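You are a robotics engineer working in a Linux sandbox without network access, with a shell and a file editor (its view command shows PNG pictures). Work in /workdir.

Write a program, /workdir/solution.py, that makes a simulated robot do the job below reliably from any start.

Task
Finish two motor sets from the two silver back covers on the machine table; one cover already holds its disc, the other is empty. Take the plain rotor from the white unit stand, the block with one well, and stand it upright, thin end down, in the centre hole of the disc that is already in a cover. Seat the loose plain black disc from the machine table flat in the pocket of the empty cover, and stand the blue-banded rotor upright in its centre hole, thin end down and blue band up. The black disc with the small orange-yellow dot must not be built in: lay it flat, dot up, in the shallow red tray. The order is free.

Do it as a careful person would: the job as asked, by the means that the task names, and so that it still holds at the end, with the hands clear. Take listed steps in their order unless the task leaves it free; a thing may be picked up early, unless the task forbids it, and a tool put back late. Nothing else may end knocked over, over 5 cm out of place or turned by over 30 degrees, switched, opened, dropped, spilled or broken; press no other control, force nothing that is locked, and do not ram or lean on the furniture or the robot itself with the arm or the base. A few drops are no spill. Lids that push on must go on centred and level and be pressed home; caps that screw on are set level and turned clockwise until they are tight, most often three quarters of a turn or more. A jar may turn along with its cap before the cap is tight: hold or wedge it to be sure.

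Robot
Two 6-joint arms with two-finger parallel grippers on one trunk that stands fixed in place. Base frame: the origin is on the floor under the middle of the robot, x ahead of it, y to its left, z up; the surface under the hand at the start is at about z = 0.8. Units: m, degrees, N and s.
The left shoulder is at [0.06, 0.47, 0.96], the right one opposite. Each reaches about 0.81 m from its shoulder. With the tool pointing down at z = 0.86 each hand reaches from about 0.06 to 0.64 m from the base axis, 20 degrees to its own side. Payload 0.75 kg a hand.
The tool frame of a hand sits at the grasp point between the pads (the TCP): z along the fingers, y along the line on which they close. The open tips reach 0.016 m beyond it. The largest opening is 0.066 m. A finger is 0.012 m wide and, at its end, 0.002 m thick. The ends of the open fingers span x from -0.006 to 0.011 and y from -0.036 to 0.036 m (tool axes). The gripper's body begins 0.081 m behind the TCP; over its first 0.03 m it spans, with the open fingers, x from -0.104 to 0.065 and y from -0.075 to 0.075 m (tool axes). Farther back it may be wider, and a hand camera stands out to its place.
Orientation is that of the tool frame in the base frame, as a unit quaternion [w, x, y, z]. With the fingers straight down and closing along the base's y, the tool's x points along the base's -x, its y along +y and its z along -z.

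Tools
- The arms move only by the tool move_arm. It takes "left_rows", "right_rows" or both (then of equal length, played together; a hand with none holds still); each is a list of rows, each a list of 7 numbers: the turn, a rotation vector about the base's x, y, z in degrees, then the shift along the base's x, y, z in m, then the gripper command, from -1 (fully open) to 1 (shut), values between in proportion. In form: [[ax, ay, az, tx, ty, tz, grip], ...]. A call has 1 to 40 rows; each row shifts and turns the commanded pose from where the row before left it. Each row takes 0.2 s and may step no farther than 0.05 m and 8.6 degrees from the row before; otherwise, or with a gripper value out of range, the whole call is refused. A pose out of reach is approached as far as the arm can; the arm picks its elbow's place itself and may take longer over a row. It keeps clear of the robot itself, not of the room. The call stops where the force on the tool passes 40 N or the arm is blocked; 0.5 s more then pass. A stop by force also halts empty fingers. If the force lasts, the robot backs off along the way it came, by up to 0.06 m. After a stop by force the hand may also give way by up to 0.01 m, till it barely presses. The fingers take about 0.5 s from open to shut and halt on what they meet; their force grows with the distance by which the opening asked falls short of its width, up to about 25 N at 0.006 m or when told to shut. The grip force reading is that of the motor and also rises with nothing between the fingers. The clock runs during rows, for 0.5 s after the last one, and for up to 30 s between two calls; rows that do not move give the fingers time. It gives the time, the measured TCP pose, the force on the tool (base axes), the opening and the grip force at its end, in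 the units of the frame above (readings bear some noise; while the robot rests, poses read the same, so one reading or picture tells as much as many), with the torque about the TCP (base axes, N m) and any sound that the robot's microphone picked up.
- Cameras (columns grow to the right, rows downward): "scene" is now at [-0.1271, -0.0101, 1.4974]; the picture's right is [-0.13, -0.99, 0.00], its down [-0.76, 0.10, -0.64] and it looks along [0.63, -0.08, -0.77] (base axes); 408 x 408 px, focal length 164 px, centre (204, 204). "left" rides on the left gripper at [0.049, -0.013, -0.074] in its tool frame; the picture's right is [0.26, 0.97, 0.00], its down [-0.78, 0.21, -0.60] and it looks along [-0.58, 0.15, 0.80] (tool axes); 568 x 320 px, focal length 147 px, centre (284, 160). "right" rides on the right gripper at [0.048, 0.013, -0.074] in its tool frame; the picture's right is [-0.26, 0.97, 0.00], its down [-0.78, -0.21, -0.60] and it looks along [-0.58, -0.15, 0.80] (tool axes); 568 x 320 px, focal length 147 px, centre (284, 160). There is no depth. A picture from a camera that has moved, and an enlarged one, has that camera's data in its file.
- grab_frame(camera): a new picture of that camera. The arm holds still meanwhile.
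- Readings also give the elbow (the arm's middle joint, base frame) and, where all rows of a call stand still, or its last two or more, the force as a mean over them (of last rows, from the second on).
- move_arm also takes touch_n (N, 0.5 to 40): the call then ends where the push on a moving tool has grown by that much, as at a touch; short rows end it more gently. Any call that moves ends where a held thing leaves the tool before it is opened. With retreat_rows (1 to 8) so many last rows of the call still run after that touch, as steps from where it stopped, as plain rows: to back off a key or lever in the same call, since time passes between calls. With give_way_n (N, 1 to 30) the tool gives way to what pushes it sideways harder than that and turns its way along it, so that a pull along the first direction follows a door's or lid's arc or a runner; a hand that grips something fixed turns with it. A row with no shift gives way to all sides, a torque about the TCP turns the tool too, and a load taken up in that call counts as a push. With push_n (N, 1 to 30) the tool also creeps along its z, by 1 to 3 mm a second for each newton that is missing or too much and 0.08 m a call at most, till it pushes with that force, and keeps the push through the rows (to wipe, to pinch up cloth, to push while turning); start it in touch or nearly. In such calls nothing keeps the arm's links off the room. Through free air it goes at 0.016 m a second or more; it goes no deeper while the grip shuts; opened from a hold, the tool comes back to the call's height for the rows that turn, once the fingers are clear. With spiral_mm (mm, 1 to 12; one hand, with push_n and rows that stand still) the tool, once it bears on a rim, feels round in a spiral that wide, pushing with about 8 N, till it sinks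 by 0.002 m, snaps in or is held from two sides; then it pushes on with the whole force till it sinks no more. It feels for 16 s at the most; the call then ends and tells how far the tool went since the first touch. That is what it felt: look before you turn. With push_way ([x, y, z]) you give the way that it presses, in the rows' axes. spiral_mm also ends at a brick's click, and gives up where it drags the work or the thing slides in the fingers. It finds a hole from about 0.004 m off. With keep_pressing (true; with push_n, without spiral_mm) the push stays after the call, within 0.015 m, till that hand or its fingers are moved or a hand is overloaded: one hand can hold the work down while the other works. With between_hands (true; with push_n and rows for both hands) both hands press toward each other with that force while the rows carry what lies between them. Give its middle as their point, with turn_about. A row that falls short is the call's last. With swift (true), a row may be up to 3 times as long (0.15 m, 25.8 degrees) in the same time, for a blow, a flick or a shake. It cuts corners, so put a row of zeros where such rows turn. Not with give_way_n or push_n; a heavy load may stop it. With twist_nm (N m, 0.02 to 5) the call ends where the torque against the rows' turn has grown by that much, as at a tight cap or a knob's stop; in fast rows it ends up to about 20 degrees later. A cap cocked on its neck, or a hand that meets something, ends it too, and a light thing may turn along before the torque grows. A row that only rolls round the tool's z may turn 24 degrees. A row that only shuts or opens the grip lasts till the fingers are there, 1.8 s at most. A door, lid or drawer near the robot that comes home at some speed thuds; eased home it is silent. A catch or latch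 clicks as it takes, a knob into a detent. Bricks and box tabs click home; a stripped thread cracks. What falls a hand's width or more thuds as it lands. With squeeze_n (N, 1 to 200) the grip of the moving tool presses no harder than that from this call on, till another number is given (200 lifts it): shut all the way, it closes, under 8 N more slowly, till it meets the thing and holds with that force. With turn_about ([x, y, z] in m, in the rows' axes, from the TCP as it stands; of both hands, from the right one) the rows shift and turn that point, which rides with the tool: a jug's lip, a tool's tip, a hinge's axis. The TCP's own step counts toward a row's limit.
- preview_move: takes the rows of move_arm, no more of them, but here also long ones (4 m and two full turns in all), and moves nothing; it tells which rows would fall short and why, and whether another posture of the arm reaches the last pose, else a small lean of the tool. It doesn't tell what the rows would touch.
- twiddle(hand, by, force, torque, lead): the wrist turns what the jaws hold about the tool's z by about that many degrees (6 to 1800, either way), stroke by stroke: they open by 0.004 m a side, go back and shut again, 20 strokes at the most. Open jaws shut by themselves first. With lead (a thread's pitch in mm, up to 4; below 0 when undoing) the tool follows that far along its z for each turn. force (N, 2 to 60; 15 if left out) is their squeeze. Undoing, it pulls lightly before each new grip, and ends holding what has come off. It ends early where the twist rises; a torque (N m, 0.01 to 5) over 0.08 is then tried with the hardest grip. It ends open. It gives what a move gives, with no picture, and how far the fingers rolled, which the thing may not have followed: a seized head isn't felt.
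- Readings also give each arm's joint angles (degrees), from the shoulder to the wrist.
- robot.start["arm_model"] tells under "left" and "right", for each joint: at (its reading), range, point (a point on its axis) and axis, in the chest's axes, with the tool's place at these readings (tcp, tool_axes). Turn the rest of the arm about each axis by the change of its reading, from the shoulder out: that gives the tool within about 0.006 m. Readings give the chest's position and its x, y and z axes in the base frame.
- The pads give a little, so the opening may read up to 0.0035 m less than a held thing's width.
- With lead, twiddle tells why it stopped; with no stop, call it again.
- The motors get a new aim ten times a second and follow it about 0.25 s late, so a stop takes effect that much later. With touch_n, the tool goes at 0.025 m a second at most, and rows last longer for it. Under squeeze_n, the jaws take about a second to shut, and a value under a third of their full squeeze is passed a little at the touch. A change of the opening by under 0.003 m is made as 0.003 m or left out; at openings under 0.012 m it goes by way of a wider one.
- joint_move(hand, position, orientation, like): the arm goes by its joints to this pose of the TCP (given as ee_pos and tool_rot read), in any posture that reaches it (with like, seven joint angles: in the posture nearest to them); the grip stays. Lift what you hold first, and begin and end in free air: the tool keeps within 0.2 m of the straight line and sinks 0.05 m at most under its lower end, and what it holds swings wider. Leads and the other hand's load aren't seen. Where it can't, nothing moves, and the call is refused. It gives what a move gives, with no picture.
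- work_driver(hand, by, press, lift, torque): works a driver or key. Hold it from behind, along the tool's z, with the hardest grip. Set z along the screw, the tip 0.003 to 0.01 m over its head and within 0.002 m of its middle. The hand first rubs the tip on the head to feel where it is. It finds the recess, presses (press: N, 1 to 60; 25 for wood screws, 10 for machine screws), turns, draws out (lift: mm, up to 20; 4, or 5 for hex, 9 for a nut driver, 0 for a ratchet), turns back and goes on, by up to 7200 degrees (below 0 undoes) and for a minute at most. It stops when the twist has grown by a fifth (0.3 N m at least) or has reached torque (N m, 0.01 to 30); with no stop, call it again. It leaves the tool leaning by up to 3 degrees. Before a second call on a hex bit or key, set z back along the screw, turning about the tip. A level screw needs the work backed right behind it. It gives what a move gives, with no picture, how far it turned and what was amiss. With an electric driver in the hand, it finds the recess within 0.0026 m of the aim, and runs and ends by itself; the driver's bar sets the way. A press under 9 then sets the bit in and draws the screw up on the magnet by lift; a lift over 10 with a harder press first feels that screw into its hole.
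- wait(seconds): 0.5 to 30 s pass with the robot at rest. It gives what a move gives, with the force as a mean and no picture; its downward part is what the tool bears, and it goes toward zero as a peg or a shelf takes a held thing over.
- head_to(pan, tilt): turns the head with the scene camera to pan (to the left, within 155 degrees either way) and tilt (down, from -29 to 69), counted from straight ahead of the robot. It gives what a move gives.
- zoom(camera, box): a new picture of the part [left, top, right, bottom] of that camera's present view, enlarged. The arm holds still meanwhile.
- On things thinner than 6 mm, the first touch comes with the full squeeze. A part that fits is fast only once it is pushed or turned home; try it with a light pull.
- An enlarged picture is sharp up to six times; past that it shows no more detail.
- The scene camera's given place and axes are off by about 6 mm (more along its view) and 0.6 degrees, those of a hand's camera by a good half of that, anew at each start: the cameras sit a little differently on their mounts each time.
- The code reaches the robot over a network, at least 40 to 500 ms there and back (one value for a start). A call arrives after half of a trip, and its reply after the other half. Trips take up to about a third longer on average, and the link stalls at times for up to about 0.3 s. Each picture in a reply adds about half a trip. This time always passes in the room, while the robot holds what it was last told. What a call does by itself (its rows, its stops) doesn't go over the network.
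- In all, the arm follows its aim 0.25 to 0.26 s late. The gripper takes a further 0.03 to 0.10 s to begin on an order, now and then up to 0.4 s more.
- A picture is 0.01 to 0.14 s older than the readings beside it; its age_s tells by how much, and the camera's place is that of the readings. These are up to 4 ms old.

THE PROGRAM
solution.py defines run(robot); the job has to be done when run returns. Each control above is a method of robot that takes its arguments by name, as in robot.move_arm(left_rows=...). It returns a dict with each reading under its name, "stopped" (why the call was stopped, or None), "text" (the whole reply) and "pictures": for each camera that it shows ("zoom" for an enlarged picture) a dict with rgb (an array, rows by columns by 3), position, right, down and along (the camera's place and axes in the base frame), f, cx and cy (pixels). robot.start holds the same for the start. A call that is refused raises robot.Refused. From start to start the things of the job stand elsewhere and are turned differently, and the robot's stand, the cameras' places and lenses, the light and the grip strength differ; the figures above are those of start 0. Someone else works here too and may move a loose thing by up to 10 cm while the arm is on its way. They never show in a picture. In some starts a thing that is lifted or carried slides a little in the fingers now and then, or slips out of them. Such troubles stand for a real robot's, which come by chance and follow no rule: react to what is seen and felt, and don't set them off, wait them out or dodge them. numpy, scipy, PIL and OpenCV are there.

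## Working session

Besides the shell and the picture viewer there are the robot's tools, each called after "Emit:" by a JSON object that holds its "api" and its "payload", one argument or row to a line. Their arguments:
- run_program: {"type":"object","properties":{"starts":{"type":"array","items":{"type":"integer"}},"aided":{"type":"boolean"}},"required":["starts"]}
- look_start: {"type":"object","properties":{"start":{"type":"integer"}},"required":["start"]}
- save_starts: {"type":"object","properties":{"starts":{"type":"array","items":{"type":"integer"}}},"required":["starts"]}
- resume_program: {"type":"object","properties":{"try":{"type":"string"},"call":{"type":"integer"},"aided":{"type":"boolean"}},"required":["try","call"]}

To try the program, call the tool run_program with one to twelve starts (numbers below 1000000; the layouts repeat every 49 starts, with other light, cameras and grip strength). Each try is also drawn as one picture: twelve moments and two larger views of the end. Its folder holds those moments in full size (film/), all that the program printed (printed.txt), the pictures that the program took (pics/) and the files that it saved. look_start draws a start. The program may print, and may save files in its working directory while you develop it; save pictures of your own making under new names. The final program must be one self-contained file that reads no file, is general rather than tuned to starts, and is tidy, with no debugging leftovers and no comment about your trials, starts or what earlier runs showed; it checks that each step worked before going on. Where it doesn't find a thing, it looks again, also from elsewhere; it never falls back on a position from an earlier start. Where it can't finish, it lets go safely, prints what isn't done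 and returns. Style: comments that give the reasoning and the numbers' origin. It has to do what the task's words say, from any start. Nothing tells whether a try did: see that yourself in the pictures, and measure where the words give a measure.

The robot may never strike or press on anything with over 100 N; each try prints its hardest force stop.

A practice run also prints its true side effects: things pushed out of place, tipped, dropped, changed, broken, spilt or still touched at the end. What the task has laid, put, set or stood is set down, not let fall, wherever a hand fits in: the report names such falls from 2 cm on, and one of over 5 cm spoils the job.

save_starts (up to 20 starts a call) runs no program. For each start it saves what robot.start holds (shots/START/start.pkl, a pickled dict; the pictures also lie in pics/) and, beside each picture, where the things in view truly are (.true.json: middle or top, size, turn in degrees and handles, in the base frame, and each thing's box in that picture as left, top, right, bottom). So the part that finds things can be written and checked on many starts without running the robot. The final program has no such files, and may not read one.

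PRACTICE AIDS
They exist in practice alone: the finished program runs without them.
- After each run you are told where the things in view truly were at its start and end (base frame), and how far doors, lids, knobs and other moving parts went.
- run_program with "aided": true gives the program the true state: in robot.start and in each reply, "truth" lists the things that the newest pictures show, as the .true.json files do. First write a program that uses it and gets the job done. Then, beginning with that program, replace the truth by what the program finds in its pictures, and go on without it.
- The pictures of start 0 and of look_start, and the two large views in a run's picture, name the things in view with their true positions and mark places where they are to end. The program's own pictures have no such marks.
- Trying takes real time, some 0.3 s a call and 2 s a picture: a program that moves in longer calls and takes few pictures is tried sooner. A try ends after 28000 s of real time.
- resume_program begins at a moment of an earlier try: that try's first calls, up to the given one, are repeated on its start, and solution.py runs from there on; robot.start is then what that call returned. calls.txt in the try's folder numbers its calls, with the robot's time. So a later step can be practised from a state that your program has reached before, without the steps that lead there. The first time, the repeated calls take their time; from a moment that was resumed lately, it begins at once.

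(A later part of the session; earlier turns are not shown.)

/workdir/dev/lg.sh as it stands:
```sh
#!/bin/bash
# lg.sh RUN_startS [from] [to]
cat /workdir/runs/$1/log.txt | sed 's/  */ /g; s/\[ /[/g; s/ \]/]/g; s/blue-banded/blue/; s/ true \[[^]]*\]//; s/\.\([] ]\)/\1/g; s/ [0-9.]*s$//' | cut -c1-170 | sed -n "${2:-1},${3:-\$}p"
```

```bash
cd /workdir/dev; cat parts/60_world.py
```

```text
# ---------------------------------------------------------------- seeing the things

class Thing:
    """A part with its pose: on the table, in a hand (holder), or in a cover or the tray (host).

    It moves with its holder or host. Its correction is in its own axes.
    """

    def __init__(self, belief, name, shape):
        self.belief, self.name, self.bare_shape = belief, name, shape
        self.family = next(kind for kind in (Disc, Cover, Rotor, Stand, Tray) if issubclass(shape, kind))
        self.base = self.holder = self.host = self.last_pose = None
        self.is_seated = False      # a disc that is known to lie flat in its cover's pocket
        self.is_shy = False         # a hand's camera has found it where the head did not
        self.may_be_flipped = False     # a disc that has fallen, until its proper face is seen
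        self.wrong = []             # places where it was believed to be and could not be had
        self.bumps = []             # places beside it where a fingertip may have met something unknown
        self.fit = None             # how it was last seen

    def put(self, pose, sigma, holder=None, host=None):
        self.holder, self.host, self.is_shy = holder, host, False
        self.base = inverse(self.carrier_pose) @ pose
        self.belief.reset(self.name, sigma)

    def flip(self):
        """Count a held disc's other face as its top."""
        self.put(self.pose @ Disc.underside, spreads(0.5, 0.5), self.holder)

    @property
    def in_cover(self):
        return self.host is not None and self.host.family is Cover

    @property
    def shape(self):
        return SeatedDisc if is_disc(self) and self.in_cover else self.bare_shape

    @property
    def is_known(self):
        return self.base is not None

    @property
    def local(self):
        return corrected(self.base, self.belief[self.name])

    @property
    def keys(self):
        carrier = self.holder or self.host
        return [self.name] + (carrier.keys if carrier else [])

    @property
    def carrier_pose(self):
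        return self.holder.tool if self.holder else self.host.pose if self.host else np.eye(4)

    @property
    def pose(self):
        return self.carrier_pose @ self.local

    @property
    def place(self):
        return self.pose[:3, 3]

    @property
    def lowest(self):
        return apply(self.pose, self.shape.surface())[:, 2].min()

    def clearance(self, points):
        """The least level gap between these points and its bumps, each taken as 20 mm wide."""
        return min((np.hypot(*(points - bump)[:, :2].T).min() for bump in self.bumps), default=np.inf) - 10 * MM

    def sliding(self, shift_mm, turn_degrees):
        """Spread of a move over the table, in the thing's axes."""
        upward = np.abs(self.pose[2, :3]).round()
        return spreads(shift_mm * (1 - upward), turn_degrees * upward)


def is_disc(thing):
    return thing.family is Disc


def is_lying(thing, pose):
    return not is_disc(thing) and abs(pose[2, 2]) < 0.5


class Eye:
    """A camera; it takes enlarged pictures of given places."""

    def __init__(self, robot, belief, arm, arms):
        self.robot, self.belief, self.arm, self.arms_in_view = robot, belief, arm, [arm] if arm else arms
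        self.name = arm.side if arm else "scene"
        self.whole = View(robot.start["pictures"][self.name])
        self.keys = arm.keys if arm else ["scene"]
        if not arm:
            belief.reset("scene", spreads((6, 6, 10), 0.6))     # as the task states

    @property
    def pose(self):
        if self.arm:
            return self.arm.tool @ self.arm.camera_in_tool
        return corrected(self.whole.read_pose, self.belief["scene"])

    def bounds(self, points):
        """Corners of the part of the whole picture in which these points lie."""
        pixels = np.clip(self.whole.project(apply(inverse(self.pose), points)), 0, self.whole.size)
        return pixels.min(0), pixels.max(0)

    def zoom(self, corner, size):
        picture = self.robot.zoom(camera=self.name, box=np.r_[corner, corner + size].tolist())["pictures"]["zoom"]
        if self.arm:        # it may have crept on since its last reading
            self.arm.note_pose(View(picture).read_pose @ inverse(self.arm.mount))
        return picture

    def masked(self, view):
        """The view with those fingers marked that are nearer than what they hold."""
        view.hidden[:] = 0
        for arm in self.arms_in_view:
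            tool = inverse(self.pose) @ arm.tool
            for finger in Gripper.on_both(Gripper.HULL, arm.opening):
                if np.linalg.norm(apply(tool, finger).mean(0)) < np.linalg.norm(tool[:3, 3]):
                    hull = cv2.convexHull(np.rint(view.project(apply(tool, finger))).astype(np.int32))
                    cv2.fillConvexPoly(view.hidden, hull, 1)
                    cv2.polylines(view.hidden, [hull], True, 1, thickness=9)
        return view

    def close_up(self, points, margin):
        """The points with a margin (px of the whole picture), enlarged six times at the most."""
        low, high = self.bounds(points)
        size = self.whole.size * np.clip(((high - low + 2 * margin) / self.whole.size).max(), 1 / 6, 1)
        return self.masked(View(self.zoom(np.clip((low + high - size) / 2, 0, self.whole.size - size), size)))

    def panorama(self, points):
        """Enlarged tiles joined to one picture; each is scaled to the whole picture's exposure."""
        size = self.whole.size // (4 if self.arm else 6)
        low, high = self.bounds(points)
        counts = np.clip(np.ceil((high - low) / size), 1, self.whole.size // size).astype(int)
        first = np.clip((low + high - counts * size) // 2, 0, self.whole.size - counts * size).astype(int)
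        whole = self.robot.grab_frame(camera=self.name)["pictures"][self.name]["rgb"]
        corners = [first + size * [i, j] for j in range(counts[1]) for i in range(counts[0])]
        tiles = [self.zoom(corner, size) for corner in corners]
        parts = [tile["rgb"] * whole[v:v + size[1], u:u + size[0]].mean() / tile["rgb"].mean()
                 for tile, (u, v) in zip(tiles, corners)]
        rows = [np.hstack(parts[k:k + counts[0]]) for k in range(0, len(parts), counts[0])]
        return self.masked(View({**tiles[0], "rgb": np.vstack(rows).astype(np.float32)}))


class World:
    """The arms, the cameras and the things, and all looking."""

    LOW, HIGH = np.array([(0.21, -0.54), (0.81, 0.54)])     # the part of the table that the hands reach

    def __init__(self, robot):
        self.belief = belief = Belief()
        self.arms = [Arm(robot, belief, side) for side in ("right", "left")]
        self.eyes = {arm: Eye(robot, belief, arm, self.arms) for arm in [None] + self.arms}
        self.measured, self.front = set(), self.find_front(self.eyes[None].whole)
        self.things = [Thing(belief, name, shape) for name, shape in (
            ("stand", FullStand), ("tray", Tray), ("filled cover", FullCover), ("empty cover", EmptyCover),
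            ("built-in disc", Disc), ("plain disc", Disc), ("dotted disc", Disc),
            ("blue-banded rotor", BlueRotor), ("plain rotor", Rotor))]
        (self.stand, self.tray, self.filled_cover, self.empty_cover, self.built_in_disc,
         self.plain_disc, self.dotted_disc, self.blue_rotor, self.plain_rotor) = self.things
        self.built_in_disc.is_seated = True

    @classmethod
    def cells(cls, size):
        """The middles of the squares that cover the searched part of the table, on the floor."""
        return np.array(list(itertools.product(*map(np.arange, cls.LOW + size / 2, cls.HIGH, (size, size)), [0])))

    @staticmethod
    def find_front(view):
        """The x of the table's near edge: where the head's picture grows brighter all across."""
        xs, ys = np.meshgrid(np.arange(0.17, 0.4, 2 * MM), np.arange(-0.25, 0.25, 0.01), indexing="ij")
        points = apply(inverse(view.read_pose), np.stack([xs, ys, 0 * xs + TABLE_Z], -1))
        brightness = sample(view.rgb, view.project(points)).mean(2)
        steps = np.median(brightness[10:] - brightness[:-10], axis=1)
        return xs[5:-5, 0][steps > 0.8 * steps.max()].mean()

    def known(self, *left_out):
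        return [thing for thing in self.things if thing.is_known and thing not in left_out]

    def with_contents(self, thing):
        return [thing] + [part for part in self.things if part.host is thing]

    def lose(self, thing):
        """Its place is no longer known. It may only be hidden, so the arms keep off where it stood."""
        for part in reversed(self.with_contents(thing)):
            if is_disc(part):       # it may lie over the bearing
                self.empty_cover.bare_shape = Cover
            if part.holder:
                part.holder.held = None
            part.last_pose = None if part.holder or part.is_shy else part.pose
            part.base = part.holder = part.host = None

    def doubt(self, thing):
        """Give up a thing's place, and trust that place less in later searches."""
        thing.wrong.append(thing.place)
        self.lose(thing)

    @staticmethod
    def seat(disc, cover):
        """Note that a disc lies flat in a pocket, somewhere within its play."""
        disc.is_seated, cover.bare_shape = True, Cover
        disc.put(cover.pose @ Cover.seat, spreads((1.5, 1.5, 0.2), (0.1, 0.1, 0)), host=cover)

    def screens(self, thing):
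        """The neighbours that may hide part of a thing."""
        return [(inverse(other.pose) @ thing.pose, other.shape.cylinders) for other in self.known(thing)
                if len(other.shape.cylinders) and np.linalg.norm(other.place - thing.place) < 0.25]

    def expect(self, eye, thing):
        """The thing's pose before a camera: as a function of the belief, its blocks, and its spread."""
        def pose_of():
            return inverse(eye.pose) @ thing.pose
        keys = list(dict.fromkeys(eye.keys + thing.keys))
        jacobian = self.belief.linearise(pose_of, keys)[1]
        return pose_of, keys, jacobian @ self.belief.cov @ jacobian.T

    def match(self, view, eye, thing):
        """The thing's outline fitted near where it is believed to be, or None if it is not there."""
        pose_of, _, spread = self.expect(eye, thing)
        screens = self.screens(thing)
        fit = best_fit(view, lambda pose: thing.shape.edges(pose, screens), pose_of(), spread, thing.shape.misfit)
        # Lying, a bare rotor mirrors the table, so that its flanks may not show at all.
        least = 0.33 if thing is self.plain_rotor and is_lying(thing, thing.pose) else Fit.FIRM
        return fit if fit and fit.support > least and fit.surprise < 5.5 else None

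    def measure(self, view, eye, thing):
        fit = self.match(view, eye, thing)
        if fit:
            self.belief.update(*self.expect(eye, thing)[:2], fit)
            thing.fit = fit
        return fit

    def sweep(self, view, eye, thing):
        """Poses on the table at which the picture looks like a thing, the likeliest first."""
        shape, peaks, poses = thing.shape, [], []
        above = view.from_above(eye.pose, self.LOW - 0.12, self.HIGH + 0.12, 0.85 * MM)
        for cell, yaw in itertools.product(self.cells(shape.cell), shape.yaws):
            pose = inverse(above.read_pose) @ frame(cell, rot(yaw * UP)) @ shape.resting
            points, pixels, normals, looks = in_picture(above, shape.edges(pose)[::2], pose)
            if len(pixels) > 12:
                per_metre = above.f / points[:, 2].mean()
                reach = (shape.cell / 2 + 2 * MM) * per_metre
                scores, shifts = above.score_shifts(pixels, normals, looks, reach, 1.2, 2, evened(normals))
                is_peak = (scores > 0.2) & (scores == cv2.dilate(scores, np.ones((21, 21))))
                peaks += [(score, pose, shift / per_metre) for score, shift in zip(scores[is_peak], shifts[is_peak])]
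        twins = [inverse(other.pose) for other in self.known(thing) if other.family is thing.family]
        for _, pose, shift in sorted(peaks, key=lambda peak: -peak[0])[:3000]:
            pose = above.read_pose @ shifted(pose, np.r_[shift, 0])
            if (len(poses) < 12 and pose[0, 3] > self.front - 15 * MM
                    and all(np.linalg.norm((pose - other) @ [0, 0, 0.03, 1]) > 0.02 for other in poses)
                    and all(shape.gap((into @ pose)[None, :3, 3]) > 5 * MM for into in twins)
                    and shape.has_colour(view, inverse(eye.pose) @ pose)):
                poses.append(pose)
        return poses

    def in_view(self, arm, thing, view=None):
        """The outline points of a thing and its contents that a camera should see, in its frame."""
        eye, points = self.eyes[arm], []
        view = view or eye.masked(eye.whole)
        for part in self.with_contents(thing):
            pose = inverse(eye.pose) @ part.pose
            points.append(in_picture(view, part.shape.edges(pose, self.screens(part)), pose)[0])
        return np.vstack(points)

    def look(self, arm, thing):
        """Measure a thing with a hand's camera, or the head's; whether it shows where it should.

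        What a hand holds is measured in the same picture, which ties the two together best.
        So is what a cover holds, which shows that the cover is there as well as its outline does.
        """
        eye, points = self.eyes[arm], self.in_view(arm, thing)
        if len(points) < 20:
            return False
        pose_of, _, spread = self.expect(eye, thing)
        rates = eye.whole.pixel_rates(points, pose_of()[:3, 3])
        margin = 3 + 3 * np.sqrt(np.einsum("nki,ij,nkj->nk", rates, spread, rates).max())
        view = eye.close_up(apply(eye.pose, points), margin)
        shows = any([self.measure(view, eye, part) for part in self.with_contents(thing)])
        for load in self.known(thing):
            if load.holder and len(self.in_view(arm, load, view)) > 0.6 * len(self.in_view(arm, load)):
                self.measure(view, eye, load)
        return shows

    def confirm(self, arm, thing):
        """Look at a thing that may have shifted. False if it is out of the camera's view.

        A wider second look comes before giving it up. So it does if a held thing has moved at all
        clearly: it has then mostly moved much farther than the first fit dared to follow.
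        """
        if len(self.in_view(arm, thing)) < 20:
            return False
        shows = False
        for width in (1, 5):
            if thing.holder:    # the pads fix it across the jaws; it can slide and swing between them
                self.belief.loosen(thing.name, width * spreads((1.5, 0.15, 1.5), (0.8, 2.5, 0)))
            else:
                self.belief.loosen(thing.name, width * thing.sliding(1.5, 1.5))
            shows = self.look(arm, thing) or shows
            if shows and (width > 1 or not thing.holder or thing.fit.surprise < 1.5):
                return True
        if not thing.holder:
            self.doubt(thing)
        elif thing.family is Rotor and self.find_in_hand(arm):
            return True
        raise Trouble(f"the {self.eyes[arm].name} camera does not show the {thing.name} where it should be")

    def is_face_up(self, arm):
        """Whether a held disc shows the face with the two screws. They stand out by 70 grey
        levels or more; the underside is plain black."""
        eye, spots = self.eyes[arm], apply(arm.held.pose, Disc.spots)
        view = eye.close_up(spots, 10)
        specks = cv2.subtract(cv2.blur(view.rgb, (3, 3)), cv2.medianBlur(view.rgb, 31))
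        return sample(specks, view.project(apply(inverse(eye.pose), spots))[None]).mean(2).max() > 35

    def find_in_hand(self, arm):
        """Search with both cameras for a rotor that has slid or swung far in the fingers.

        The opening tells which of its steps they hold. It has swung toward hanging, or its foot
        has dragged. If no camera shows it, the least change is supposed, and rather down than up.
        True if it turns out not to have moved: over a black disc its thin end may just be too dark
        for the hand's camera.
        """
        def change(pose):
            shift = (pose - before) @ Rotor.foot[:, 3]
            return np.linalg.norm(shift) + max(0, shift[2])

        def support(guess):
            rotor.put(guess, sigma, arm)
            return sum(fit.support - 0.01 * fit.surprise ** 2 for view in views if (fit := self.match(*view, rotor)))

        rotor, before, sigma = arm.held, arm.held.pose, spreads((5, 0.5, 5), (1.5, 6, 0))
        hanging = angle_about([0, 1, 0], rotor.local[:3, 2], arm.tool[2, :3])
        swings = np.arange(min(0, hanging) // (15 * DEG) - 1, max(0, hanging) // (15 * DEG) + 3) * 15 * DEG
        guesses = sorted((arm.tool @ frame(Gripper.PAD, rot([0, swing, 0]) @ rotor.local[:3, :3]) @ frame(-height * UP)
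                          for swing in swings for height in Rotor.heights_for(arm.opening)), key=change)
        points = np.vstack([apply(guess, Rotor.surface()) for guess in guesses])
        views = [(eye.close_up(points, 3), eye) for eye in (self.eyes[None], self.eyes[arm])]
        rotor.put(max(guesses, key=support), sigma, arm)
        arm.held_width = arm.opening
        shows = any([self.measure(*view, rotor) for view in views])
        return shows and change(rotor.pose) < 3.5 * MM

    def look_round(self, arm, count, *left_out):
        """Measure the things nearest to a hand. They are its landmarks and its obstacles."""
        near = sorted((thing for thing in self.known(self.tray, *left_out) if not (thing.holder or thing.host)),
                      key=lambda thing: np.linalg.norm(thing.place - arm.tool[:3, 3]))
        for thing in near:
            if count and self.look(arm, thing):
                count -= 1

    def measure_fingers(self, arm):
        """Find the camera's true place on the hand from where it sees the fingertips, once."""
        def pose_of():
            return inverse(arm.camera_in_tool)
        if arm in self.measured:
            return
        rows, eye, keys = Gripper.outline(arm.opening), self.eyes[arm], arm.keys[2:]
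        view = eye.close_up(apply(arm.tool, rows[:, :3]), 10)
        view.hidden[:] = 0
        pose, jacobian = self.belief.linearise(pose_of, keys)
        for width in (1, 2):
            fit = best_fit(view, lambda _: rows, pose, width ** 2 * jacobian @ self.belief.cov @ jacobian.T)
            if fit and fit.support > 0.8:
                self.belief.update(pose_of, keys, fit)
                self.measured.add(arm)
                return

    def room_round(self, thing, points):
        """The least gap between these points and all things but one."""
        return min((other.shape.gap(apply(inverse(other.pose), points)).min() for other in self.known(thing)),
                   default=np.inf)

    def is_free(self, thing, pose, least):
        """Whether a disc or rotor at this pose would be at least so far from the other things."""
        return thing.family not in (Disc, Rotor) or self.room_round(thing, apply(pose, thing.shape.surface())) > least

    def is_itself(self, view, thing, pose):
        """Tell look-alikes apart by their colour, the dot and the band."""
        if not thing.shape.has_colour(view, pose, self.screens(thing)):
            return False
        if thing is self.plain_disc:
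            return not Disc.has_dot(view, pose)
        if thing is self.dotted_disc:   # dot down, it is the disc that is left over
            return Disc.has_dot(view, pose) or thing.may_be_flipped and self.plain_disc.is_known
        return thing is not self.plain_rotor or not BlueRotor.has_colour(view, pose)

    def whereabouts(self, view, eye, thing):
        """Groups of guesses for a missing thing: (pose, host, how far it may slide, whether it may slope).

        A thing that has fallen may lie on another, and aslant. That is the last thing to suppose.
        """
        def raised(pose, height):
            """Nearer to the camera, on the same line of sight."""
            sight = (eye.pose - pose)[:3, 3]
            return shifted(pose, sight * height / sight[2])

        covers = [cover for cover in (self.filled_cover, self.empty_cover) if cover.is_known]
        stands = [self.stand] if self.stand.is_known else []
        if thing.family is Rotor:
            yield [(cover.pose @ Rotor.on_foot, cover, 0.7, False) for cover in covers]
            yield [(stand.pose @ Stand.seat, None, 8, False) for stand in stands]
        swept = [(pose, None) for pose in self.sweep(view, eye, thing)]
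        if is_disc(thing) and self.tray.is_known:
            swept = [(raised(pose, Tray.FLOOR), self.tray) if Tray.holds(inverse(self.tray.pose) @ pose)
                     else (pose, None) for pose, _ in swept]
        yield [(pose, host, 8, False) for pose, host in swept if self.is_free(thing, pose, -8 * MM)]
        if thing.family not in (Disc, Rotor):
            return
        yield [(raised(pose, Stand.TOP), None, 8, False) for (pose, _), stand in itertools.product(swept, stands)
               if np.hypot(*(raised(pose, Stand.TOP) - stand.pose)[:2, 3]) < 1.3 * Stand.HALF]
        if is_disc(thing):
            yield [(shifted(cover.pose @ Cover.seat, 5 * MM * UP), cover, 8, True) for cover in covers]
        else:       # with its foot only in the disc, a rotor leans by 17 degrees
            yield [(cover.pose @ frame(Cover.FLOOR * UP, rot(axis * 17 * DEG)) @ Rotor.on_foot, cover, 3, True)
                   for cover in covers for axis in circle(10)]
        yield [(raised(pose, height * MM), host, 8, True) for pose, host in swept for height in (8, 24, 40)]

    def find(self, view, eye, thing):
        """Search a picture for a thing whose place is not known."""
        def suppose(pose, host, play, slopes):
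            thing.put(pose, spreads(0.3, 0.2), host=host)
            self.belief.loosen(thing.name, thing.sliding(play, 0.75 * play))
            if slopes:
                self.belief.loosen(thing.name, spreads(4 if host else 8, (8, 8, 0)))

        def is_mistaken(twin, place):
            """A disc may lie on a seated one, but then not on the same line of sight."""
            if twin.is_seated:
                return np.linalg.norm(np.cross(twin.place - place, unit(place - eye.pose[:3, 3]))) < 8 * MM
            return np.linalg.norm(twin.place - place) < 0.035

        def credit(fit, slopes):
            """The support, less what chance adds to an outline that may slope, and less for each
            time that the place has proved wrong. In a coarse or cut view clutter fits too."""
            pose = eye.pose @ fit.pose
            place = pose[:3, 3]
            rows = thing.shape.edges(fit.pose, self.screens(thing))
            whole = max(len(rows), 0.75 * len(thing.shape.edges(fit.pose)))
            if (fit.pose[2, 3] / view.f > 1.4 * MM or len(in_picture(view, rows, fit.pose)[0]) < 0.8 * whole
                    or not self.is_itself(view, thing, fit.pose)
                    or is_lying(thing, pose) and not self.is_free(thing, pose, -12 * MM)
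                    or any(is_mistaken(other, place) for other in self.known(thing) if other.family is thing.family)):
                return 0.0
            wrong = sum(np.linalg.norm(place - other) < 0.04 for other in thing.wrong)
            return fit.even_support - 0.07 * slopes - 0.04 * wrong

        found, most = [], 0.0
        for group in self.whereabouts(view, eye, thing):
            for guess in group:
                suppose(*guess)
                fit = self.match(view, eye, thing)
                if fit and (worth := credit(fit, guess[3])) > 0.45:
                    away = 0 if thing.last_pose is None else np.linalg.norm((guess[0] - thing.last_pose)[:3, 3])
                    found.append((worth - 0.01 * fit.surprise ** 2 - away, guess, fit))
                    most = max(most, worth)
            thing.base = thing.host = None
            if most > thing.shape.sure:
                break
        if found:
            _, (*guess, slopes), fit = max(found, key=lambda entry: entry[0])
            suppose(*guess, slopes)
            if not thing.in_cover:      # the guess is from this same picture, so it is no knowledge
                self.belief.loosen(thing.name, thing.sliding(100, 30))
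            self.belief.update(*self.expect(eye, thing)[:2], fit)
            if thing is self.dotted_disc:       # on its dot it slopes by 4 degrees
                thing.may_be_flipped = not Disc.has_dot(view, fit.pose)
                slopes = slopes or thing.may_be_flipped
            if slopes:      # one view does not settle that
                self.belief.loosen(thing.name, spreads(4, (5, 5, 0)))
            thing.is_shy = eye.arm is not None

    def survey(self, arm=None, recheck=True):
        """Search the table from the head or from a hand for what is missing. With recheck, each
        thing is first looked for at its last place, unless its neighbours hide most of it."""
        eye = self.eyes[arm]
        view = eye.panorama(np.vstack([self.cells(0.12) + (x, 0, TABLE_Z) for x in (-0.05, 0.2)]))    # for what stands out
        for thing in self.things if recheck else ():
            if thing.is_known and thing.shape is not SeatedDisc:
                pose = inverse(eye.pose) @ thing.pose
                is_bare = len(thing.shape.edges(pose, self.screens(thing))) > 0.6 * len(thing.shape.edges(pose))
                if not thing.in_cover:
                    self.belief.loosen(thing.name, thing.sliding(2, 2))
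                if not self.measure(view, eye, thing) and is_bare and not thing.is_shy:
                    self.lose(thing)
        cover_of = {self.built_in_disc: self.filled_cover, self.plain_disc: self.empty_cover}
        for thing in self.things:
            if thing.is_known:
                continue
            if thing is self.plain_rotor and self.stand.shape is FullStand:
                if self.stand.is_known:         # they have been found as one, and now go their own ways
                    self.stand.bare_shape = Stand
                    thing.put(self.stand.pose @ Stand.seat, spreads((4, 4, 0.3), (0.2, 0.2, 0)))
                    self.measure(view, eye, thing)
            elif not thing.is_seated:
                self.find(view, eye, thing)
            elif cover_of[thing].is_known:      # it stays in its pocket, though a rotor may hide it
                self.seat(thing, cover_of[thing])
                self.measure(view, eye, thing)
```

```bash
cd /workdir/dev; cat parts/80_job.py
```

```text
# ---------------------------------------------------------------- the job

class Job:
    """Takes, carries and sets down; every step is checked with a camera before the next."""

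    ATTEMPTS, RETRIES, ROUNDS = 8, 5, 70    # grips on one thing, tries with one grip, steps in all
    # Places and headings of the left hand, mirrored for the right, that overlook half the table.
    LOOKOUTS = [((0.46, 0.24, 1.06), -50 * DEG), ((0.42, 0.12, 1.06), 0.0)]

    def __init__(self, robot):
        self.world = world = World(robot)
        self.planner, self.errors = Planner(world), (Trouble, robot.Refused)
        # What goes where, in this order: no rotor stands in the way of the first one, and the
        # pocket is filled before the dotted disc passes over it and might fall in.
        self.anchors = {world.plain_rotor: world.built_in_disc, world.plain_disc: world.empty_cover,
                        world.dotted_disc: world.tray, world.blue_rotor: world.plain_disc}
        self.attempts, self.retries, self.searches = collections.Counter(), 0, 0
        self.relays = collections.Counter()     # tries left to take up a thing that fell into its berth

    def has_berth(self, thing):
        """Whether the place for a thing is known and, for the blue-banded rotor, built."""
        anchor = self.anchors[thing]
        return self.is_done(anchor) if anchor in self.anchors else anchor.is_known

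    def is_done(self, thing):
        anchor = self.anchors[thing]
        if not thing.is_known or thing.holder or not self.has_berth(thing):
            return False
        pose = inverse(anchor.pose) @ thing.pose
        if anchor is self.world.tray:
            return Tray.holds(pose) and tilt_of(pose) < 4 * DEG and not thing.may_be_flipped
        if is_disc(thing):
            return thing.is_seated and thing.host is anchor
        foot = apply(pose, Rotor.FOOT * UP)
        return np.hypot(*foot[:2]) < 4 * MM and foot[2] < -15 * MM and tilt_of(pose) < 6 * DEG

    def berth_of(self, thing):
        anchor = self.anchors[thing]
        if anchor is self.world.tray:
            places = apply(frame(axes=anchor.pose[:3, :3]), [(x * MM, y * MM, Tray.FLOOR + Disc.THICKNESS)
                                                             for x in (-22, 0, 22) for y in (-22, 0, 22)])
            return Berth(anchor, [frame(place, turn) for place in places for turn in HEADINGS], rise=45 * MM)
        if is_disc(thing):      # the pocket has no room for fingers, so they come to rest on its rim
            place, touching = (Cover.TOP - RIM_BELOW_TIPS + Disc.THICKNESS) * UP, (anchor,)
            return Berth(anchor, [frame(place, turn) for turn in HEADINGS], touching)
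        place, touching = -(Cover.seat[2, 3] + Rotor.FOOT) * UP, (anchor, anchor.host)
        return Berth(anchor, [frame(place, turn) for turn in HEADINGS], touching, rise=45 * MM)

    def park(self, arm):
        """Beside the work, where the head sees past the arm."""
        place = 0.33, np.sign(arm.chain.shoulder[1]) * 0.44, 1.04
        if np.linalg.norm(arm.tool[:3, 3] - place) > 0.03:
            self.planner.travel(arm, frame(place, attitude(0, 0)))

    def make_way(self, arm):
        for other in self.world.arms:
            if other is not arm:
                self.park(other)

    def take(self, thing, arm, grip, stance):
        world, part, width = self.world, inverse(grip), width_of(thing, grip)
        out = way_out(thing, thing.pose, thing.pose @ stance @ grip)

        def short_of_it(share, more=0.0):
            """The pose at which the thing would lie in a hand that is still on its way in."""
            return shifted(thing.pose, share * out + more * unit(out))

        arm.set_jaws(opening_for(width))
        stands = [short_of_it(1, more) @ stance @ grip for more in (0.05, 0.025, 0)]
        self.planner.travel(arm, next((tool for tool in stands if self.planner.is_clear(arm, tool)), stands[-1]))
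        world.measure_fingers(arm)
        world.confirm(arm, thing)
        world.look_round(arm, 2, thing)
        arm.line(part, short_of_it(1))
        world.confirm(arm, thing)
        arm.settle(part, short_of_it(1), spreads((1.5, 1.5, 3), (1.5, 1.5, 4)))
        out = way_out(thing, thing.pose, arm.tool)
        arm.line(part, short_of_it(0, 2 * MM), step=5 * MM)
        if (arm.tool @ part - thing.pose)[2, 3] > 12 * MM:      # friction leaves less than a centimetre
            thing.bumps.extend(apply(arm.tool, Gripper.tips(arm.opening)))
            raise Trouble(f"the {arm.side} hand has come down on something beside the {thing.name}")
        world.confirm(arm, thing)
        arm.settle(part, thing.pose, spreads((1.2, 1.2, 0.8) if is_disc(thing) else 2, (1.5, 1.5, 4)))
        arm.set_jaws(0)
        if thing.holder:
            if arm.opening < width - 5.5 * MM:
                raise Trouble(f"the {arm.side} hand has missed the {thing.name}")
            thing.holder.held, thing.may_be_flipped = None, False
        # The jaws centre the thing. Its y is laid along them, as it can slide only across that.
        local = inverse(arm.tool) @ thing.pose
        across = unit(np.cross([0, 1, 0], local[:3, 2]))
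        local = frame(local[:3, 3] * [1, 0, 1], np.c_[across, np.cross(local[:3, 2], across), local[:3, 2]])
        thing.put(arm.tool @ local, spreads((1, 0.5, 1), (1.5, 2, 0)), arm)
        arm.held, arm.held_width, self.retries = thing, width - 1.5 * MM, 0
        self.check_hold(arm)
        self.relays[thing] = 0

    def check_hold(self, arm):
        self.check_width(arm)
        self.world.confirm(arm, arm.held)

    def check_width(self, arm):
        """The pads give by up to 3.5 mm. A rotor that slides down is caught by its thin shaft."""
        thing, reading = arm.held, f"the fingers, which read {arm.opening / MM:.0f} mm"
        if abs(arm.opening - arm.held_width) < 4 * MM:
            return
        if not is_disc(thing) and arm.opening > 8 * MM:
            self.world.find_in_hand(arm)
            raise Trouble(f"the {thing.name} has slid in {reading}")
        if is_disc(thing) and thing.place[2] > TABLE_Z + 25 * MM:
            thing.may_be_flipped = True
            if thing is self.world.dotted_disc:
                self.relays[thing] = 2      # even if it has landed in the tray, it is to be laid there
        self.world.lose(thing)
        raise Trouble(f"the {thing.name} is not in {reading}")

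    def lift(self, arm):
        """Straight up until the load is clear. Only a rotor in a hole has to keep its own line."""
        thing = arm.held
        if is_lying(thing, thing.pose) and thing.lowest < TABLE_Z + 4 * MM:
            shift = self.planner.way_in(arm, thing, thing.pose, inverse(thing.local))[1]
            if shift.any():
                arm.drag(shift)
                self.check_hold(arm)
        if is_disc(thing) or tilt_of(thing.pose) > 25 * DEG:
            way, tolerance = UP, spreads((3, 3, 0.3), (1, 1, 3))
        else:
            way, tolerance = thing.pose[:3, 2], spreads(0.1, (0.1, 0.1, 3))
        goal = shifted(thing.pose, self.planner.rise_to_clear(thing) * way)
        for _ in range(3):
            if thing.place[2] > goal[2, 3] - 7 * MM:
                return
            arm.line(thing.local, goal, 4 * MM, tolerance)
        raise Trouble(f"the {thing.name} does not come up")

    def bring_over(self, arm, berth):
        """Carry the load to above a berth. Gives its pose there as a function of the height."""
        grip = inverse(arm.held.local)
        merit, choice = self.planner.best_choice(arm, arm.held, grip, berth)
        if merit == -np.inf:
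            self.retries = max(self.retries, self.RETRIES - 1)      # only another grip can help
            raise Trouble(f"the {arm.side} hand cannot set the {arm.held.name} down there")
        self.planner.travel(arm, berth.pose(choice, berth.rise) @ grip)
        return functools.partial(berth.pose, choice)

    def set_down(self, arm, berth):
        world, thing, host = self.world, arm.held, berth.anchor.host or berth.anchor

        def look():
            self.check_hold(arm)
            return world.confirm(arm, host)

        self.lift(arm)
        self.check_hold(arm)
        if thing.may_be_flipped and not world.is_face_up(arm):
            return self.turn_over(arm)
        thing.may_be_flipped = False
        goal = self.bring_over(arm, berth)
        look()
        world.look_round(arm, 2, host)
        if not is_disc(thing):
            self.insert(arm, berth.anchor, goal, look)
            self.let_go(arm, host.pose @ Rotor.on_foot, spreads(0.5, (0.7, 0.7, 0)), host)
            world.confirm(arm, host)
            if not world.look(arm, thing):
                world.lose(thing)
                raise Trouble(f"the {thing.name} is not seen upright in its cover")
            return
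        arm.line(thing.local, goal(10 * MM))
        if host is world.tray:      # its wall may now hide half of the disc
            self.check_width(arm)
            world.confirm(arm, host)
            self.lower_disc(arm, goal, 4)
            self.let_go(arm, goal(0), spreads((4, 4, 1), (1, 1, 0)), host)
            world.confirm(arm, thing)
        else:
            look()
            self.lower_disc(arm, goal, 0.8)
            self.let_go(arm, host.pose @ Cover.seat, spreads((1.5, 1.5, 0), 0), host)
            self.check_seat(arm, thing)

    def turn_over(self, giver):
        """Hand a disc that has fallen face down to the other hand, which takes it from beneath."""
        disc, taker = giver.held, next(arm for arm in self.world.arms if arm is not giver)
        pose, grip, stance = self.planner.meeting(giver, taker)
        self.planner.travel(giver, pose @ inverse(disc.local))
        self.check_hold(giver)
        disc.flip()
        try:
            self.take(disc, taker, grip, stance)
        finally:
            if giver.held:
                disc.flip()
            empty = taker if giver.held else giver
            self.withdraw(empty)
            self.park(empty)

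    def lower_disc(self, arm, goal, play):
        """Centre it to within the play (mm) for where it passes a pocket's rim, and bring it to rest."""
        part = arm.held.local
        arm.settle(part, shifted(goal(2 * MM), 3.5 * MM * arm.arc(part)), spreads((play, play, 2), (1.5, 1.5, 4)), 8)
        for below in (1.5, 4, 8):
            arm.dip(part, goal(-below * MM))
            if arm.held.place[2] < goal(1.2 * MM)[2, 3]:
                break

    def check_seat(self, arm, disc):
        """A disc that has caught on the pocket's rim slopes by 10 degrees and lies 5 mm too high."""
        world, cover = self.world, disc.host
        world.belief.loosen(disc.name, spreads((1.5, 1.5, 3), (6, 6, 0)))
        world.confirm(arm, cover)
        if not world.look(arm, disc) or disc.fit.support < 0.8:     # the bare bearing fits half of a hub
            world.lose(disc)
            raise Trouble(f"the {disc.name} does not show in the pocket")
        if disc.local[2, 3] - Cover.seat[2, 3] < 2.5 * MM and tilt_of(disc.local) < 5 * DEG:
            world.seat(disc, cover)
            world.look(arm, cover)

    def point_at(self, thing, *offsets):
        """Bring a hand that reaches all these offsets from a thing to the first of them. Gives the
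        arm, and the end of its shut fingers as a level frame."""
        arm, axes = self.planner.pointer(thing.place + offsets, self.world.with_contents(thing))
        self.make_way(arm)
        self.planner.travel(arm, frame(thing.place + offsets[0], axes) @ inverse(Gripper.POINT))
        return arm, Gripper.POINT @ frame(axes=axes.T)

    def stroke(self, thing, start, *onward):
        """Draw the shut fingertips through these offsets from a thing, and off it. Gives the arm."""
        arm, tip = self.point_at(thing, start + 30 * MM * UP, start, *onward)
        self.world.measure_fingers(arm)
        self.world.confirm(arm, thing)
        arm.set_jaws(0)
        arm.line(tip, frame(thing.place + start))
        arm.settle(tip, frame(thing.place + start), spreads((1.5, 1.5, 1), 5))
        for offset in onward:
            arm.line(tip, frame(thing.place + offset), step=2 * MM, free=False)
        arm.line(tip, frame(thing.place + onward[-1] + 45 * MM * UP))
        arm.set_jaws(opening_for(2 * Disc.RADIUS))
        return arm

    def push_home(self, disc):
        """Look closely at a disc that lies over the pocket. If it has caught on the rim, flat or
        sloping, the shut fingertips push that edge toward the middle, where it drops in."""
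        cover, height = disc.host, (Cover.TOP + 4 * MM) * UP
        self.check_seat(self.point_at(cover, 75 * MM * UP)[0], disc)
        if not disc.is_seated:
            offset = (disc.place - cover.place) * [1, 1, 0]
            outward = unit(offset - Disc.RADIUS * disc.pose[:3, 2] * [1, 1, 0])
            start = offset + (Disc.RADIUS + 12 * MM) * outward
            arm = self.stroke(cover, start + height, (Cover.POCKET - 3 * MM) * outward + height)
            disc.put(cover.pose @ Cover.seat, spreads((1.5, 1.5, 0), 0), host=cover)
            self.check_seat(arm, disc)

    def insert(self, arm, disc, goal, look):
        """Put the rotor's foot through the disc and on into the bearing in the pocket's floor."""
        world, rotor, cover, depth = self.world, arm.held, disc.host, Cover.seat[2, 3]

        def foot_to(height, back=0.0):
            """The foot, and its goal at a height over the disc's face, or farther back on its arc."""
            foot = rotor.local @ Rotor.foot
            return foot, shifted(goal(depth + height) @ Rotor.foot, aside * [1, 1, 0] + back * arm.arc(foot))

        def height():
            return -arm.miss(arm.joints, *foot_to(0))[0][2]

        def look_twice():
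            if not any([look(), world.look(None, cover)]):
                raise Trouble("no camera shows the hole")

        def enters(level, back):
            """Line up for a hole's mouth and dip into it; whether the foot gets past."""
            arm.settle(*foot_to(level - 0.5 * MM, back), spreads((0.6, 0.6, 1.5), (1.5, 1.5, 5)))
            for below in (4.5, 6, 9):
                arm.dip(*foot_to(level - below * MM))
                if height() < level - 2.5 * MM:
                    return True
            return False

        # The hand's camera is unsure along its line of sight, which the head sees from the side.
        # If the foot still lands on the hub, the hole is felt for all round; the foot's chamfer
        # finds it from 1.5 mm off.
        for aside in np.vstack([0 * UP, 0 * UP, 2.3 * MM * circle(6)[[0, 3, 1, 4, 2, 5]]]):
            arm.line(*foot_to(6 * MM))
            look_twice()
            if enters(0, 3.5 * MM):
                break
        else:
            raise Trouble("the rotor does not go into the disc")
        # The disc has 2 mm of play and now goes along with the foot, but the bearing is in the
        # cover's middle. After a miss, the disc shows where the foot really is.
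        aside = aside + cover.place - disc.place
        for around in np.vstack([0 * UP, 1.3 * MM * circle(4), 0 * UP]):
            if enters(-Disc.THICKNESS, 4.5 * MM):
                break
            arm.line(*foot_to(-5 * MM))
            world.belief.loosen(disc.name, disc.sliding(1.5, 0))
            look_twice()
            aside = (rotor.pose @ Rotor.foot)[:3, 3] + cover.place - 2 * disc.place + around
        else:
            raise Trouble("the rotor does not go into the bearing")
        for _ in range(3):
            arm.line(*foot_to(-depth - 3 * MM), step=3 * MM, free=False)
            if height() > -depth + 4 * MM:      # it may be home all the same, having slid in the fingers
                look_twice()
            if height() < -depth + 4 * MM:
                return
        raise Trouble("the rotor does not go home")

    def let_go(self, arm, pose, sigma, host=None):
        """Open and draw back; the thing should then be at this pose, give or take sigma."""
        thing, arm.held = arm.held, None
        thing.put(pose, sigma, host=host)
        arm.set_jaws(opening_for(2 * thing.shape.RADIUS))
        arm.shift(way_out(thing, pose, arm.tool) + (30 * MM * UP if is_disc(thing) else 0), step=5 * MM)

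    def put_aside(self, arm, berth=None):
        """Lay what a hand holds on a free place of the table. This has to work even unseen."""
        thing = arm.held
        berth = berth or Berth(None, [pose for spare in self.planner.spare_berths(thing) for pose in spare.poses])
        self.lift(arm)
        goal = self.bring_over(arm, berth)
        self.check_width(arm)
        self.world.look_round(arm, 2)
        arm.line(thing.local, goal(10 * MM))
        arm.line(thing.local, goal(-4 * MM), step=3 * MM, free=False)
        self.let_go(arm, goal(0), spreads(0.5, 0.3))
        self.world.belief.loosen(thing.name, thing.sliding(5, 5))

    def put_down_here(self, arm):
        """The last resort with a load: lower it where it is, until it meets something."""
        thing = arm.held
        with contextlib.suppress(*self.errors):
            arm.shift((TABLE_Z - thing.lowest) * UP, step=3 * MM, free=False)
        with contextlib.suppress(*self.errors):
            self.let_go(arm, thing.pose, spreads(5, 5))
        self.world.lose(thing)

    def withdraw(self, arm):
        """Open an empty hand and draw it off whatever it is near: along its fingers, or else up."""
        if arm.grip > 0.9:
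            arm.set_jaws(opening_for(arm.opening))
        for way in -arm.tool[:3, 2], UP:
            if self.planner.free_room(arm, arm.joints) < 10 * MM:
                with contextlib.suppress(Trouble):
                    arm.shift(52 * MM * way, step=5 * MM)

    def take_stock(self):
        """Clear the head's view and look at everything."""
        for arm in self.world.arms:
            self.withdraw(arm)
            self.park(arm)
            self.world.measure_fingers(arm)
        self.world.survey()

    def search_by_hand(self):
        """Look for what the head does not find from above either half of the table."""
        self.searches += 1
        for arm in self.world.arms:
            if len(self.world.known()) < len(self.world.things):
                side = np.sign(arm.chain.shoulder[1])
                place, heading = self.LOOKOUTS[self.searches % len(self.LOOKOUTS)]
                self.planner.travel(arm, frame(np.multiply(place, (1, side, 1)), attitude(side * heading, 30 * DEG)))
                self.world.look_round(arm, 3)
                self.world.survey(arm, recheck=False)
                self.park(arm)

    def go_on_with(self, arm):
        """After trouble with a thing in the hand: find its berth again, or else lay it aside."""
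        thing = arm.held
        self.check_width(arm)
        self.retries += 1
        if self.retries > self.RETRIES + 2:
            return self.put_down_here(arm)
        self.lift(arm)
        for eye in arm, None:
            if not self.has_berth(thing):
                self.world.survey(eye, recheck=False)
        if self.has_berth(thing) and self.retries < self.RETRIES:
            self.set_down(arm, self.berth_of(thing))
        else:
            self.put_aside(arm)

    def tow(self, thing):
        """Draw a thing that lies against something, or too far out, to where it can be gripped:
        a disc with the fingertips in its bore, a rotor by a shaft, by which it cannot be lifted."""
        if is_disc(thing) and thing.lowest < TABLE_Z + 8 * MM and (shift := self.planner.hooking(thing)).any():
            arm = self.stroke(thing, 6 * MM * UP, -6 * MM * UP, shift - 6 * MM * UP)
            thing.put(shifted(thing.pose, shift), spreads((4, 4, 1), (3, 3, 0)), host=thing.host)
            self.world.confirm(arm, thing)
        elif is_lying(thing, thing.pose) and (plan := self.planner.towing(thing)):
            (arm, grip, stance), shift = plan
            self.make_way(arm)
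            try:
                self.take(thing, arm, grip, stance)
                arm.drag(shift)
            finally:
                if arm.held:
                    self.let_go(arm, thing.pose, spreads(3, 3))
        else:
            self.world.doubt(thing)
            raise Trouble(f"no hand can bring the {thing.name} to its place")

    def move(self, thing):
        """Bring a thing to its berth, or to where the other hand reaches it."""
        self.attempts[thing] += 1
        self.relays[thing] -= 1
        if thing.in_cover and thing.host is self.anchors[thing] and np.hypot(*thing.local[:2, 3]) < Cover.POCKET:
            return self.push_home(thing)
        berth = self.berth_of(thing)
        plan = self.planner.plan(thing, berth)
        if not plan:
            return self.tow(thing)
        (arm, grip, stance), spare = plan
        self.make_way(arm)
        self.take(thing, arm, grip, stance)
        if spare:
            self.put_aside(arm, spare)
        else:
            self.set_down(arm, berth)

    def run(self):
        """Work until a look from the head shows all done, or nothing is left to try."""
        world, in_doubt = self.world, True
        for _ in range(self.ROUNDS):
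            try:
                laden = next((arm for arm in world.arms if arm.held), None)
                if laden:
                    self.go_on_with(laden)
                    continue
                if in_doubt:
                    self.take_stock()
                ready = [thing for thing in self.anchors if thing.is_known and self.has_berth(thing)
                         and (self.relays[thing] > 0 or not self.is_done(thing)) and self.attempts[thing] < self.ATTEMPTS]
                if world.stand.shape is FullStand:      # not found yet, and tall enough to be hit on any way
                    ready = []
                if len(world.known()) < len(world.things) and self.searches < (1 if ready else 4):
                    self.search_by_hand()
                elif ready:
                    self.move(min(ready, key=lambda thing: self.attempts[thing] // 3))
                elif in_doubt:
                    break
                in_doubt = not ready
            except self.errors as trouble:
                print(trouble)
                in_doubt = True

    def wind_up(self):
        """Leave nothing in the hands and say what is missing."""
        for arm in self.world.arms:
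            if arm.held:
                with contextlib.suppress(*self.errors):
                    self.put_aside(arm)
            if arm.held:
                self.put_down_here(arm)
        for thing, anchor in self.anchors.items():
            if not self.is_done(thing):
                print(f"Not done: the {thing.name} is not seen in place in the {anchor.name}.")


def run(robot):
    job = Job(robot)
    try:
        job.run()
    finally:
        job.wind_up()
```

```bash
cd /workdir/dev; ./lg.sh 063_start224 105 140 | head -90
```

```text
 186.2 c84 TAKE dotted disc left lean 15
 188.0 c85 jaws 66 -> 65.5
 194.7 c86 travel left to [415.1 151.3 884.2] miss [-0.2 2.2 -0.8 0.2 0 0.1] q [41.5 19.9 98.6 1.2 46.8 -8.3] zero [-0.4 0.7 -0.6 0.7 -0 0.9]
 194.7 c86 fingers left True [-1.5 2.8 -4.6 0 -0 -0]
 194.7 c87 v046 left dotted disc ok f262 sup 0.98 n 102 sur 1.5 err [4.1 -1.5 -0.2] tilt 0.1/0
 194.7 c88 v047 left stand ok f433 sup 1.00 n 61 sur 2.2 err [4.6 -0.6 -0] tilt 0.1/0
 194.7 c89 v048 left filled cover ok f219 sup 0.72 n 34 sur 1.1 err [3.9 -0.3 0] tilt 0.1/0
 194.7 c89 v049 left built-in disc FAIL f219 None err [2.9 -0.1 0.5] tilt 0.1/0
 194.7 c89 v050 left plain rotor ok f219 sup 0.62 n 47 sur 1.6 err [3.1 -0.1 0.6] tilt 0.3/0
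 200.1 c90 line miss [-0.6 -0.1 0.1 -0.2 0] F [1 -2 -2] over -4.2
 200.1 c91 v051 left dotted disc ok f212 sup 0.98 n 102 sur 1.2 err [3.5 -0.6 -0.2] tilt 0.1/0
 203.1 c92 line miss [-0 1.8 -0.6 0.1 -0] F [-2 2 -1] over -4.1
 203.1 c93 v052 left dotted disc ok f199 sup 0.99 n 96 sur 1.1 err [3.5 -0.3 -0.2] tilt 0.1/0
 205.7 c94 edge miss [-0.6 0.4 -0.1 -0.6 -0.3] F [-3 2 -1]
 207.5 c95 jaws 0 -> 58.8
 207.5 c96 v053 left dotted disc HELD ok f475 sup 0.98 n 90 sur 0.3 err [2.7 -0.5 0.3] tilt 0.7/0
 207.5 c96 taken; grip error [-0.4 0.1 -0.3 -0.3 -1.2 0]
 207.5 c96 ASIDE dotted disc [[0 0 1]
 [0.4 0.1 0.8]]
 211.9 c97 line miss [1 -0.3 0.5 -0.1 -0.2] F [3 -4 -4] over -3.6
 211.9 c97 relieved q [41.6 22.9 100.6 2.1 41.2 -9] over -3.6 limit 10.7
 214.2 c98 travel left to [394.9 122 853.8] miss [-1.2 1.4 -0.7 0.3 0.2 0.3] q [44.6 24 99 6.2 42.2 -21.2] zero [-0.4 0.4 -0.4 0.5 -0.1 1.3]
 214.2 c99 v054 left stand ok f406 sup 0.98 n 40 sur 1.6 err [4.5 -0.6 -0] tilt 0.2/0
 214.2 c99 v055 left dotted disc HELD ok f406 sup 0.97 n 63 sur 0.7 err [3.3 -0.4 0.5] tilt 0.6/1
 214.2 c100 v056 left empty cover ok f883 sup 0.81 n 58 sur 1.8 err [5.6 -1.1 -0.1] tilt 0.1/0
 214.2 c100 v057 left plain disc ok f883 sup 1.00 n 40 sur 2.1 err [5.9 -1.2 0.2] tilt 0.1/0
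 218.0 c101 line miss [0.5 -0.4 -0.1 -0.1 0.1] F [1 -2 -5] over -3.3
 220.6 c102 line miss [1.1 -1.1 4.3 -0.6 -0.4] F [-3 5 -2] over -3.3
 222.4 c103 jaws 66 -> 65.9
 225.9 c104 line miss [0.2 0.3 0.3 -0.2 -0.1] F [4 -3 -1] over -4.2
 235.0 c105 travel left to [330 440 1040] miss [1.4 -2 0.8 0.2 -0.5 -0.3] q [7.4 -16.7 111.3 -0.8 85.1 5.3] zero [-0.5 0.4 -0.3 0.5 -0.1 1.3]
 235.0 c105 TAKE dotted disc right lean 35
 236.8 c106 jaws 66 -> 65.9
 245.1 c107 travel right to [393 114.8 883.9] miss [0 -0.4 -1.9 0.1 0.1 0.1] q [60.1 49.1 53.6 0.8 43.6 3.2] zero [0.2 -0.1 0.2 -0.8 -1.4 -2.9]
 245.1 c107 fingers right True [0.2 0.6 5.1 0 0.1 -0]
 245.1 c108 v058 right dotted disc ok f287 sup 1.00 n 104 sur 1.8 err [5.1 1 -0.2] tilt 0.2/0
```

```bash
cd /workdir/dev; cat t40.py | head -60; echo ------; cat t93.py; echo -----; cat x_resume3.py; echo ----; cat ../runs/063_start224/printed.txt | tail -30 | cut -c1-300
```

```text
from t39 import *
def synth(seed):
    rng = np.random.default_rng(seed); st = pickle.load(open('../shots/0/start.pkl','rb')); J = Job(type('R', (), dict(start=st, Refused=Exception))); W = J.world
    off = np.array([rng.choice([0, .05]), rng.choice([-.05, 0, .05]), 0]); W.front = .263 + off[0]
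    def put(th, c, yaw=None): th.put(frame(off + (c[0], c[1], 0), rot((rng.uniform(0, 6.3) if yaw is None else yaw) * UP)) @ th.family.resting, np.zeros(6))
    put(W.stand, (.477, .065), 0); put(W.tray, (rng.uniform(.61, .71), rng.uniform(-.29, -.22))); put(W.filled_cover, (.415, .23), 0)
    put(W.empty_cover, (rng.uniform(.43, .48), rng.uniform(-.14, -.055))); put(W.blue_rotor, (.442, -.253), 0)
    W.built_in_disc.put(W.filled_cover.pose @ Cover.seat, np.zeros(6), host=W.filled_cover); W.plain_rotor.put(W.stand.pose @ Stand.seat, np.zeros(6))
    for th, ys in (W.plain_disc, (-.2, -.05)), (W.dotted_disc, (-.11, .17)):
        while True:
            put(th, (rng.uniform(.3, .39), rng.uniform(*ys)))
            if W.is_free(th, th.pose, .012): break
    return J, rng, off, put
if __name__ == '__main__':
  for s in range(int(sys.argv[1]), int(sys.argv[2]), 2):
    J, rng, off, put = synth(s); row = []; W = J.world
    for th in J.anchors:
        if len(sys.argv) > 3:
            if th.family is not Rotor: finish(J, th); continue
            while True:
                put(th, (rng.uniform(.3, .52), rng.uniform(-.33, .05) if th is W.blue_rotor else rng.uniform(-.1, .4)))
                if W.is_free(th, th.pose, .0): break
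            row.append('%s yaw %.0f' % (th.place[:2], bearing(th.pose[:3, 2]) / DEG))
        row.append(describe(J, th)); finish(J, th)
    print(s, off[:2], ' | '.join(row), flush=True)
------
from t40 import *
np.set_printoptions(precision=0)
for s in range(int(sys.argv[1]),24,2):
    J, rng, off, put = synth(s); W = J.world; P = J.planner; W.stand.bare_shape = Stand; row=[]
    for th in J.anchors:
        berth = J.berth_of(th); (arm, grip, stance), spare = P.plan(th, berth); berth=spare or berth
        m, choice = P.best_choice(arm, th, grip, berth); qs = arm.joints_for(berth.pose(choice) @ grip)
        m0, old = P.best_stance(arm, th, th.pose, grip); d = lambda st: np.abs(arm.joints_for(th.pose @ st @ grip) - qs).max() / DEG
        row.append('%s %.1f>%.1f %3.0f>%3.0f' % (arm.side[0], m0, P.merit(arm, th, th.pose @ stance, grip, 45 * MM, (), True), d(old), d(stance))); finish(J, th)
    print(s, ' | '.join(row), flush=True)
-----


_old = pickle.load(open('/workdir/runs/059_start201/start.pkl', 'rb'))
_Robot_init = _Robot.__init__
def _ri(s, r):
    _Robot_init(s, r); _STATE['now'] = r.start; s.start = _old
_Robot.__init__ = _ri
_Job_init = Job.__init__
def _ji(self, robot):
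    _Job_init(self, robot); W = self.world; _STATE['last'] = _STATE['now']
    for arm in W.arms:
        arm.note(_STATE['now']); arm.take_over()
    W.stand.bare_shape = Stand; W.plain_disc.is_seated = True; W.empty_cover.bare_shape = Cover
    W.filled_cover.last_pose = frame([.465, .18, 0]) @ Cover.resting; W.empty_cover.last_pose = frame([.517, -.155, 0]) @ Cover.resting
Job.__init__ = _ji
_wrap(Job, 'tow', lambda s, r, t: 'TOWED', lambda s, t: 'TOW')
_wrap(Job, 'stroke', lambda s, r, *a: 'STROKED', lambda s, t, *a: 'STROKE %s' % (np.array(a) / MM).round().tolist())
_ji2 = Job.__init__
def _ji3(self, robot):
    _ji2(self, robot); self.searches = 4
Job.__init__ = _ji3
----
the right arm stopped: stopped in row 31 (right hand): the held thing left the tool; the commanded pose is now the measured one
the dotted disc is not in the fingers, which read 0 mm
no fingertip gets there
the right arm stopped: stopped in row 5 (right hand): the held thing left the tool; the commanded pose is now the measured one
the blue-banded rotor is not in the fingers, which read 0 mm
no fingertip gets there
no fingertip gets there
no fingertip gets there
no fingertip gets there
no fingertip gets there
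Not done: the dotted disc is not seen in place in the tray.
```

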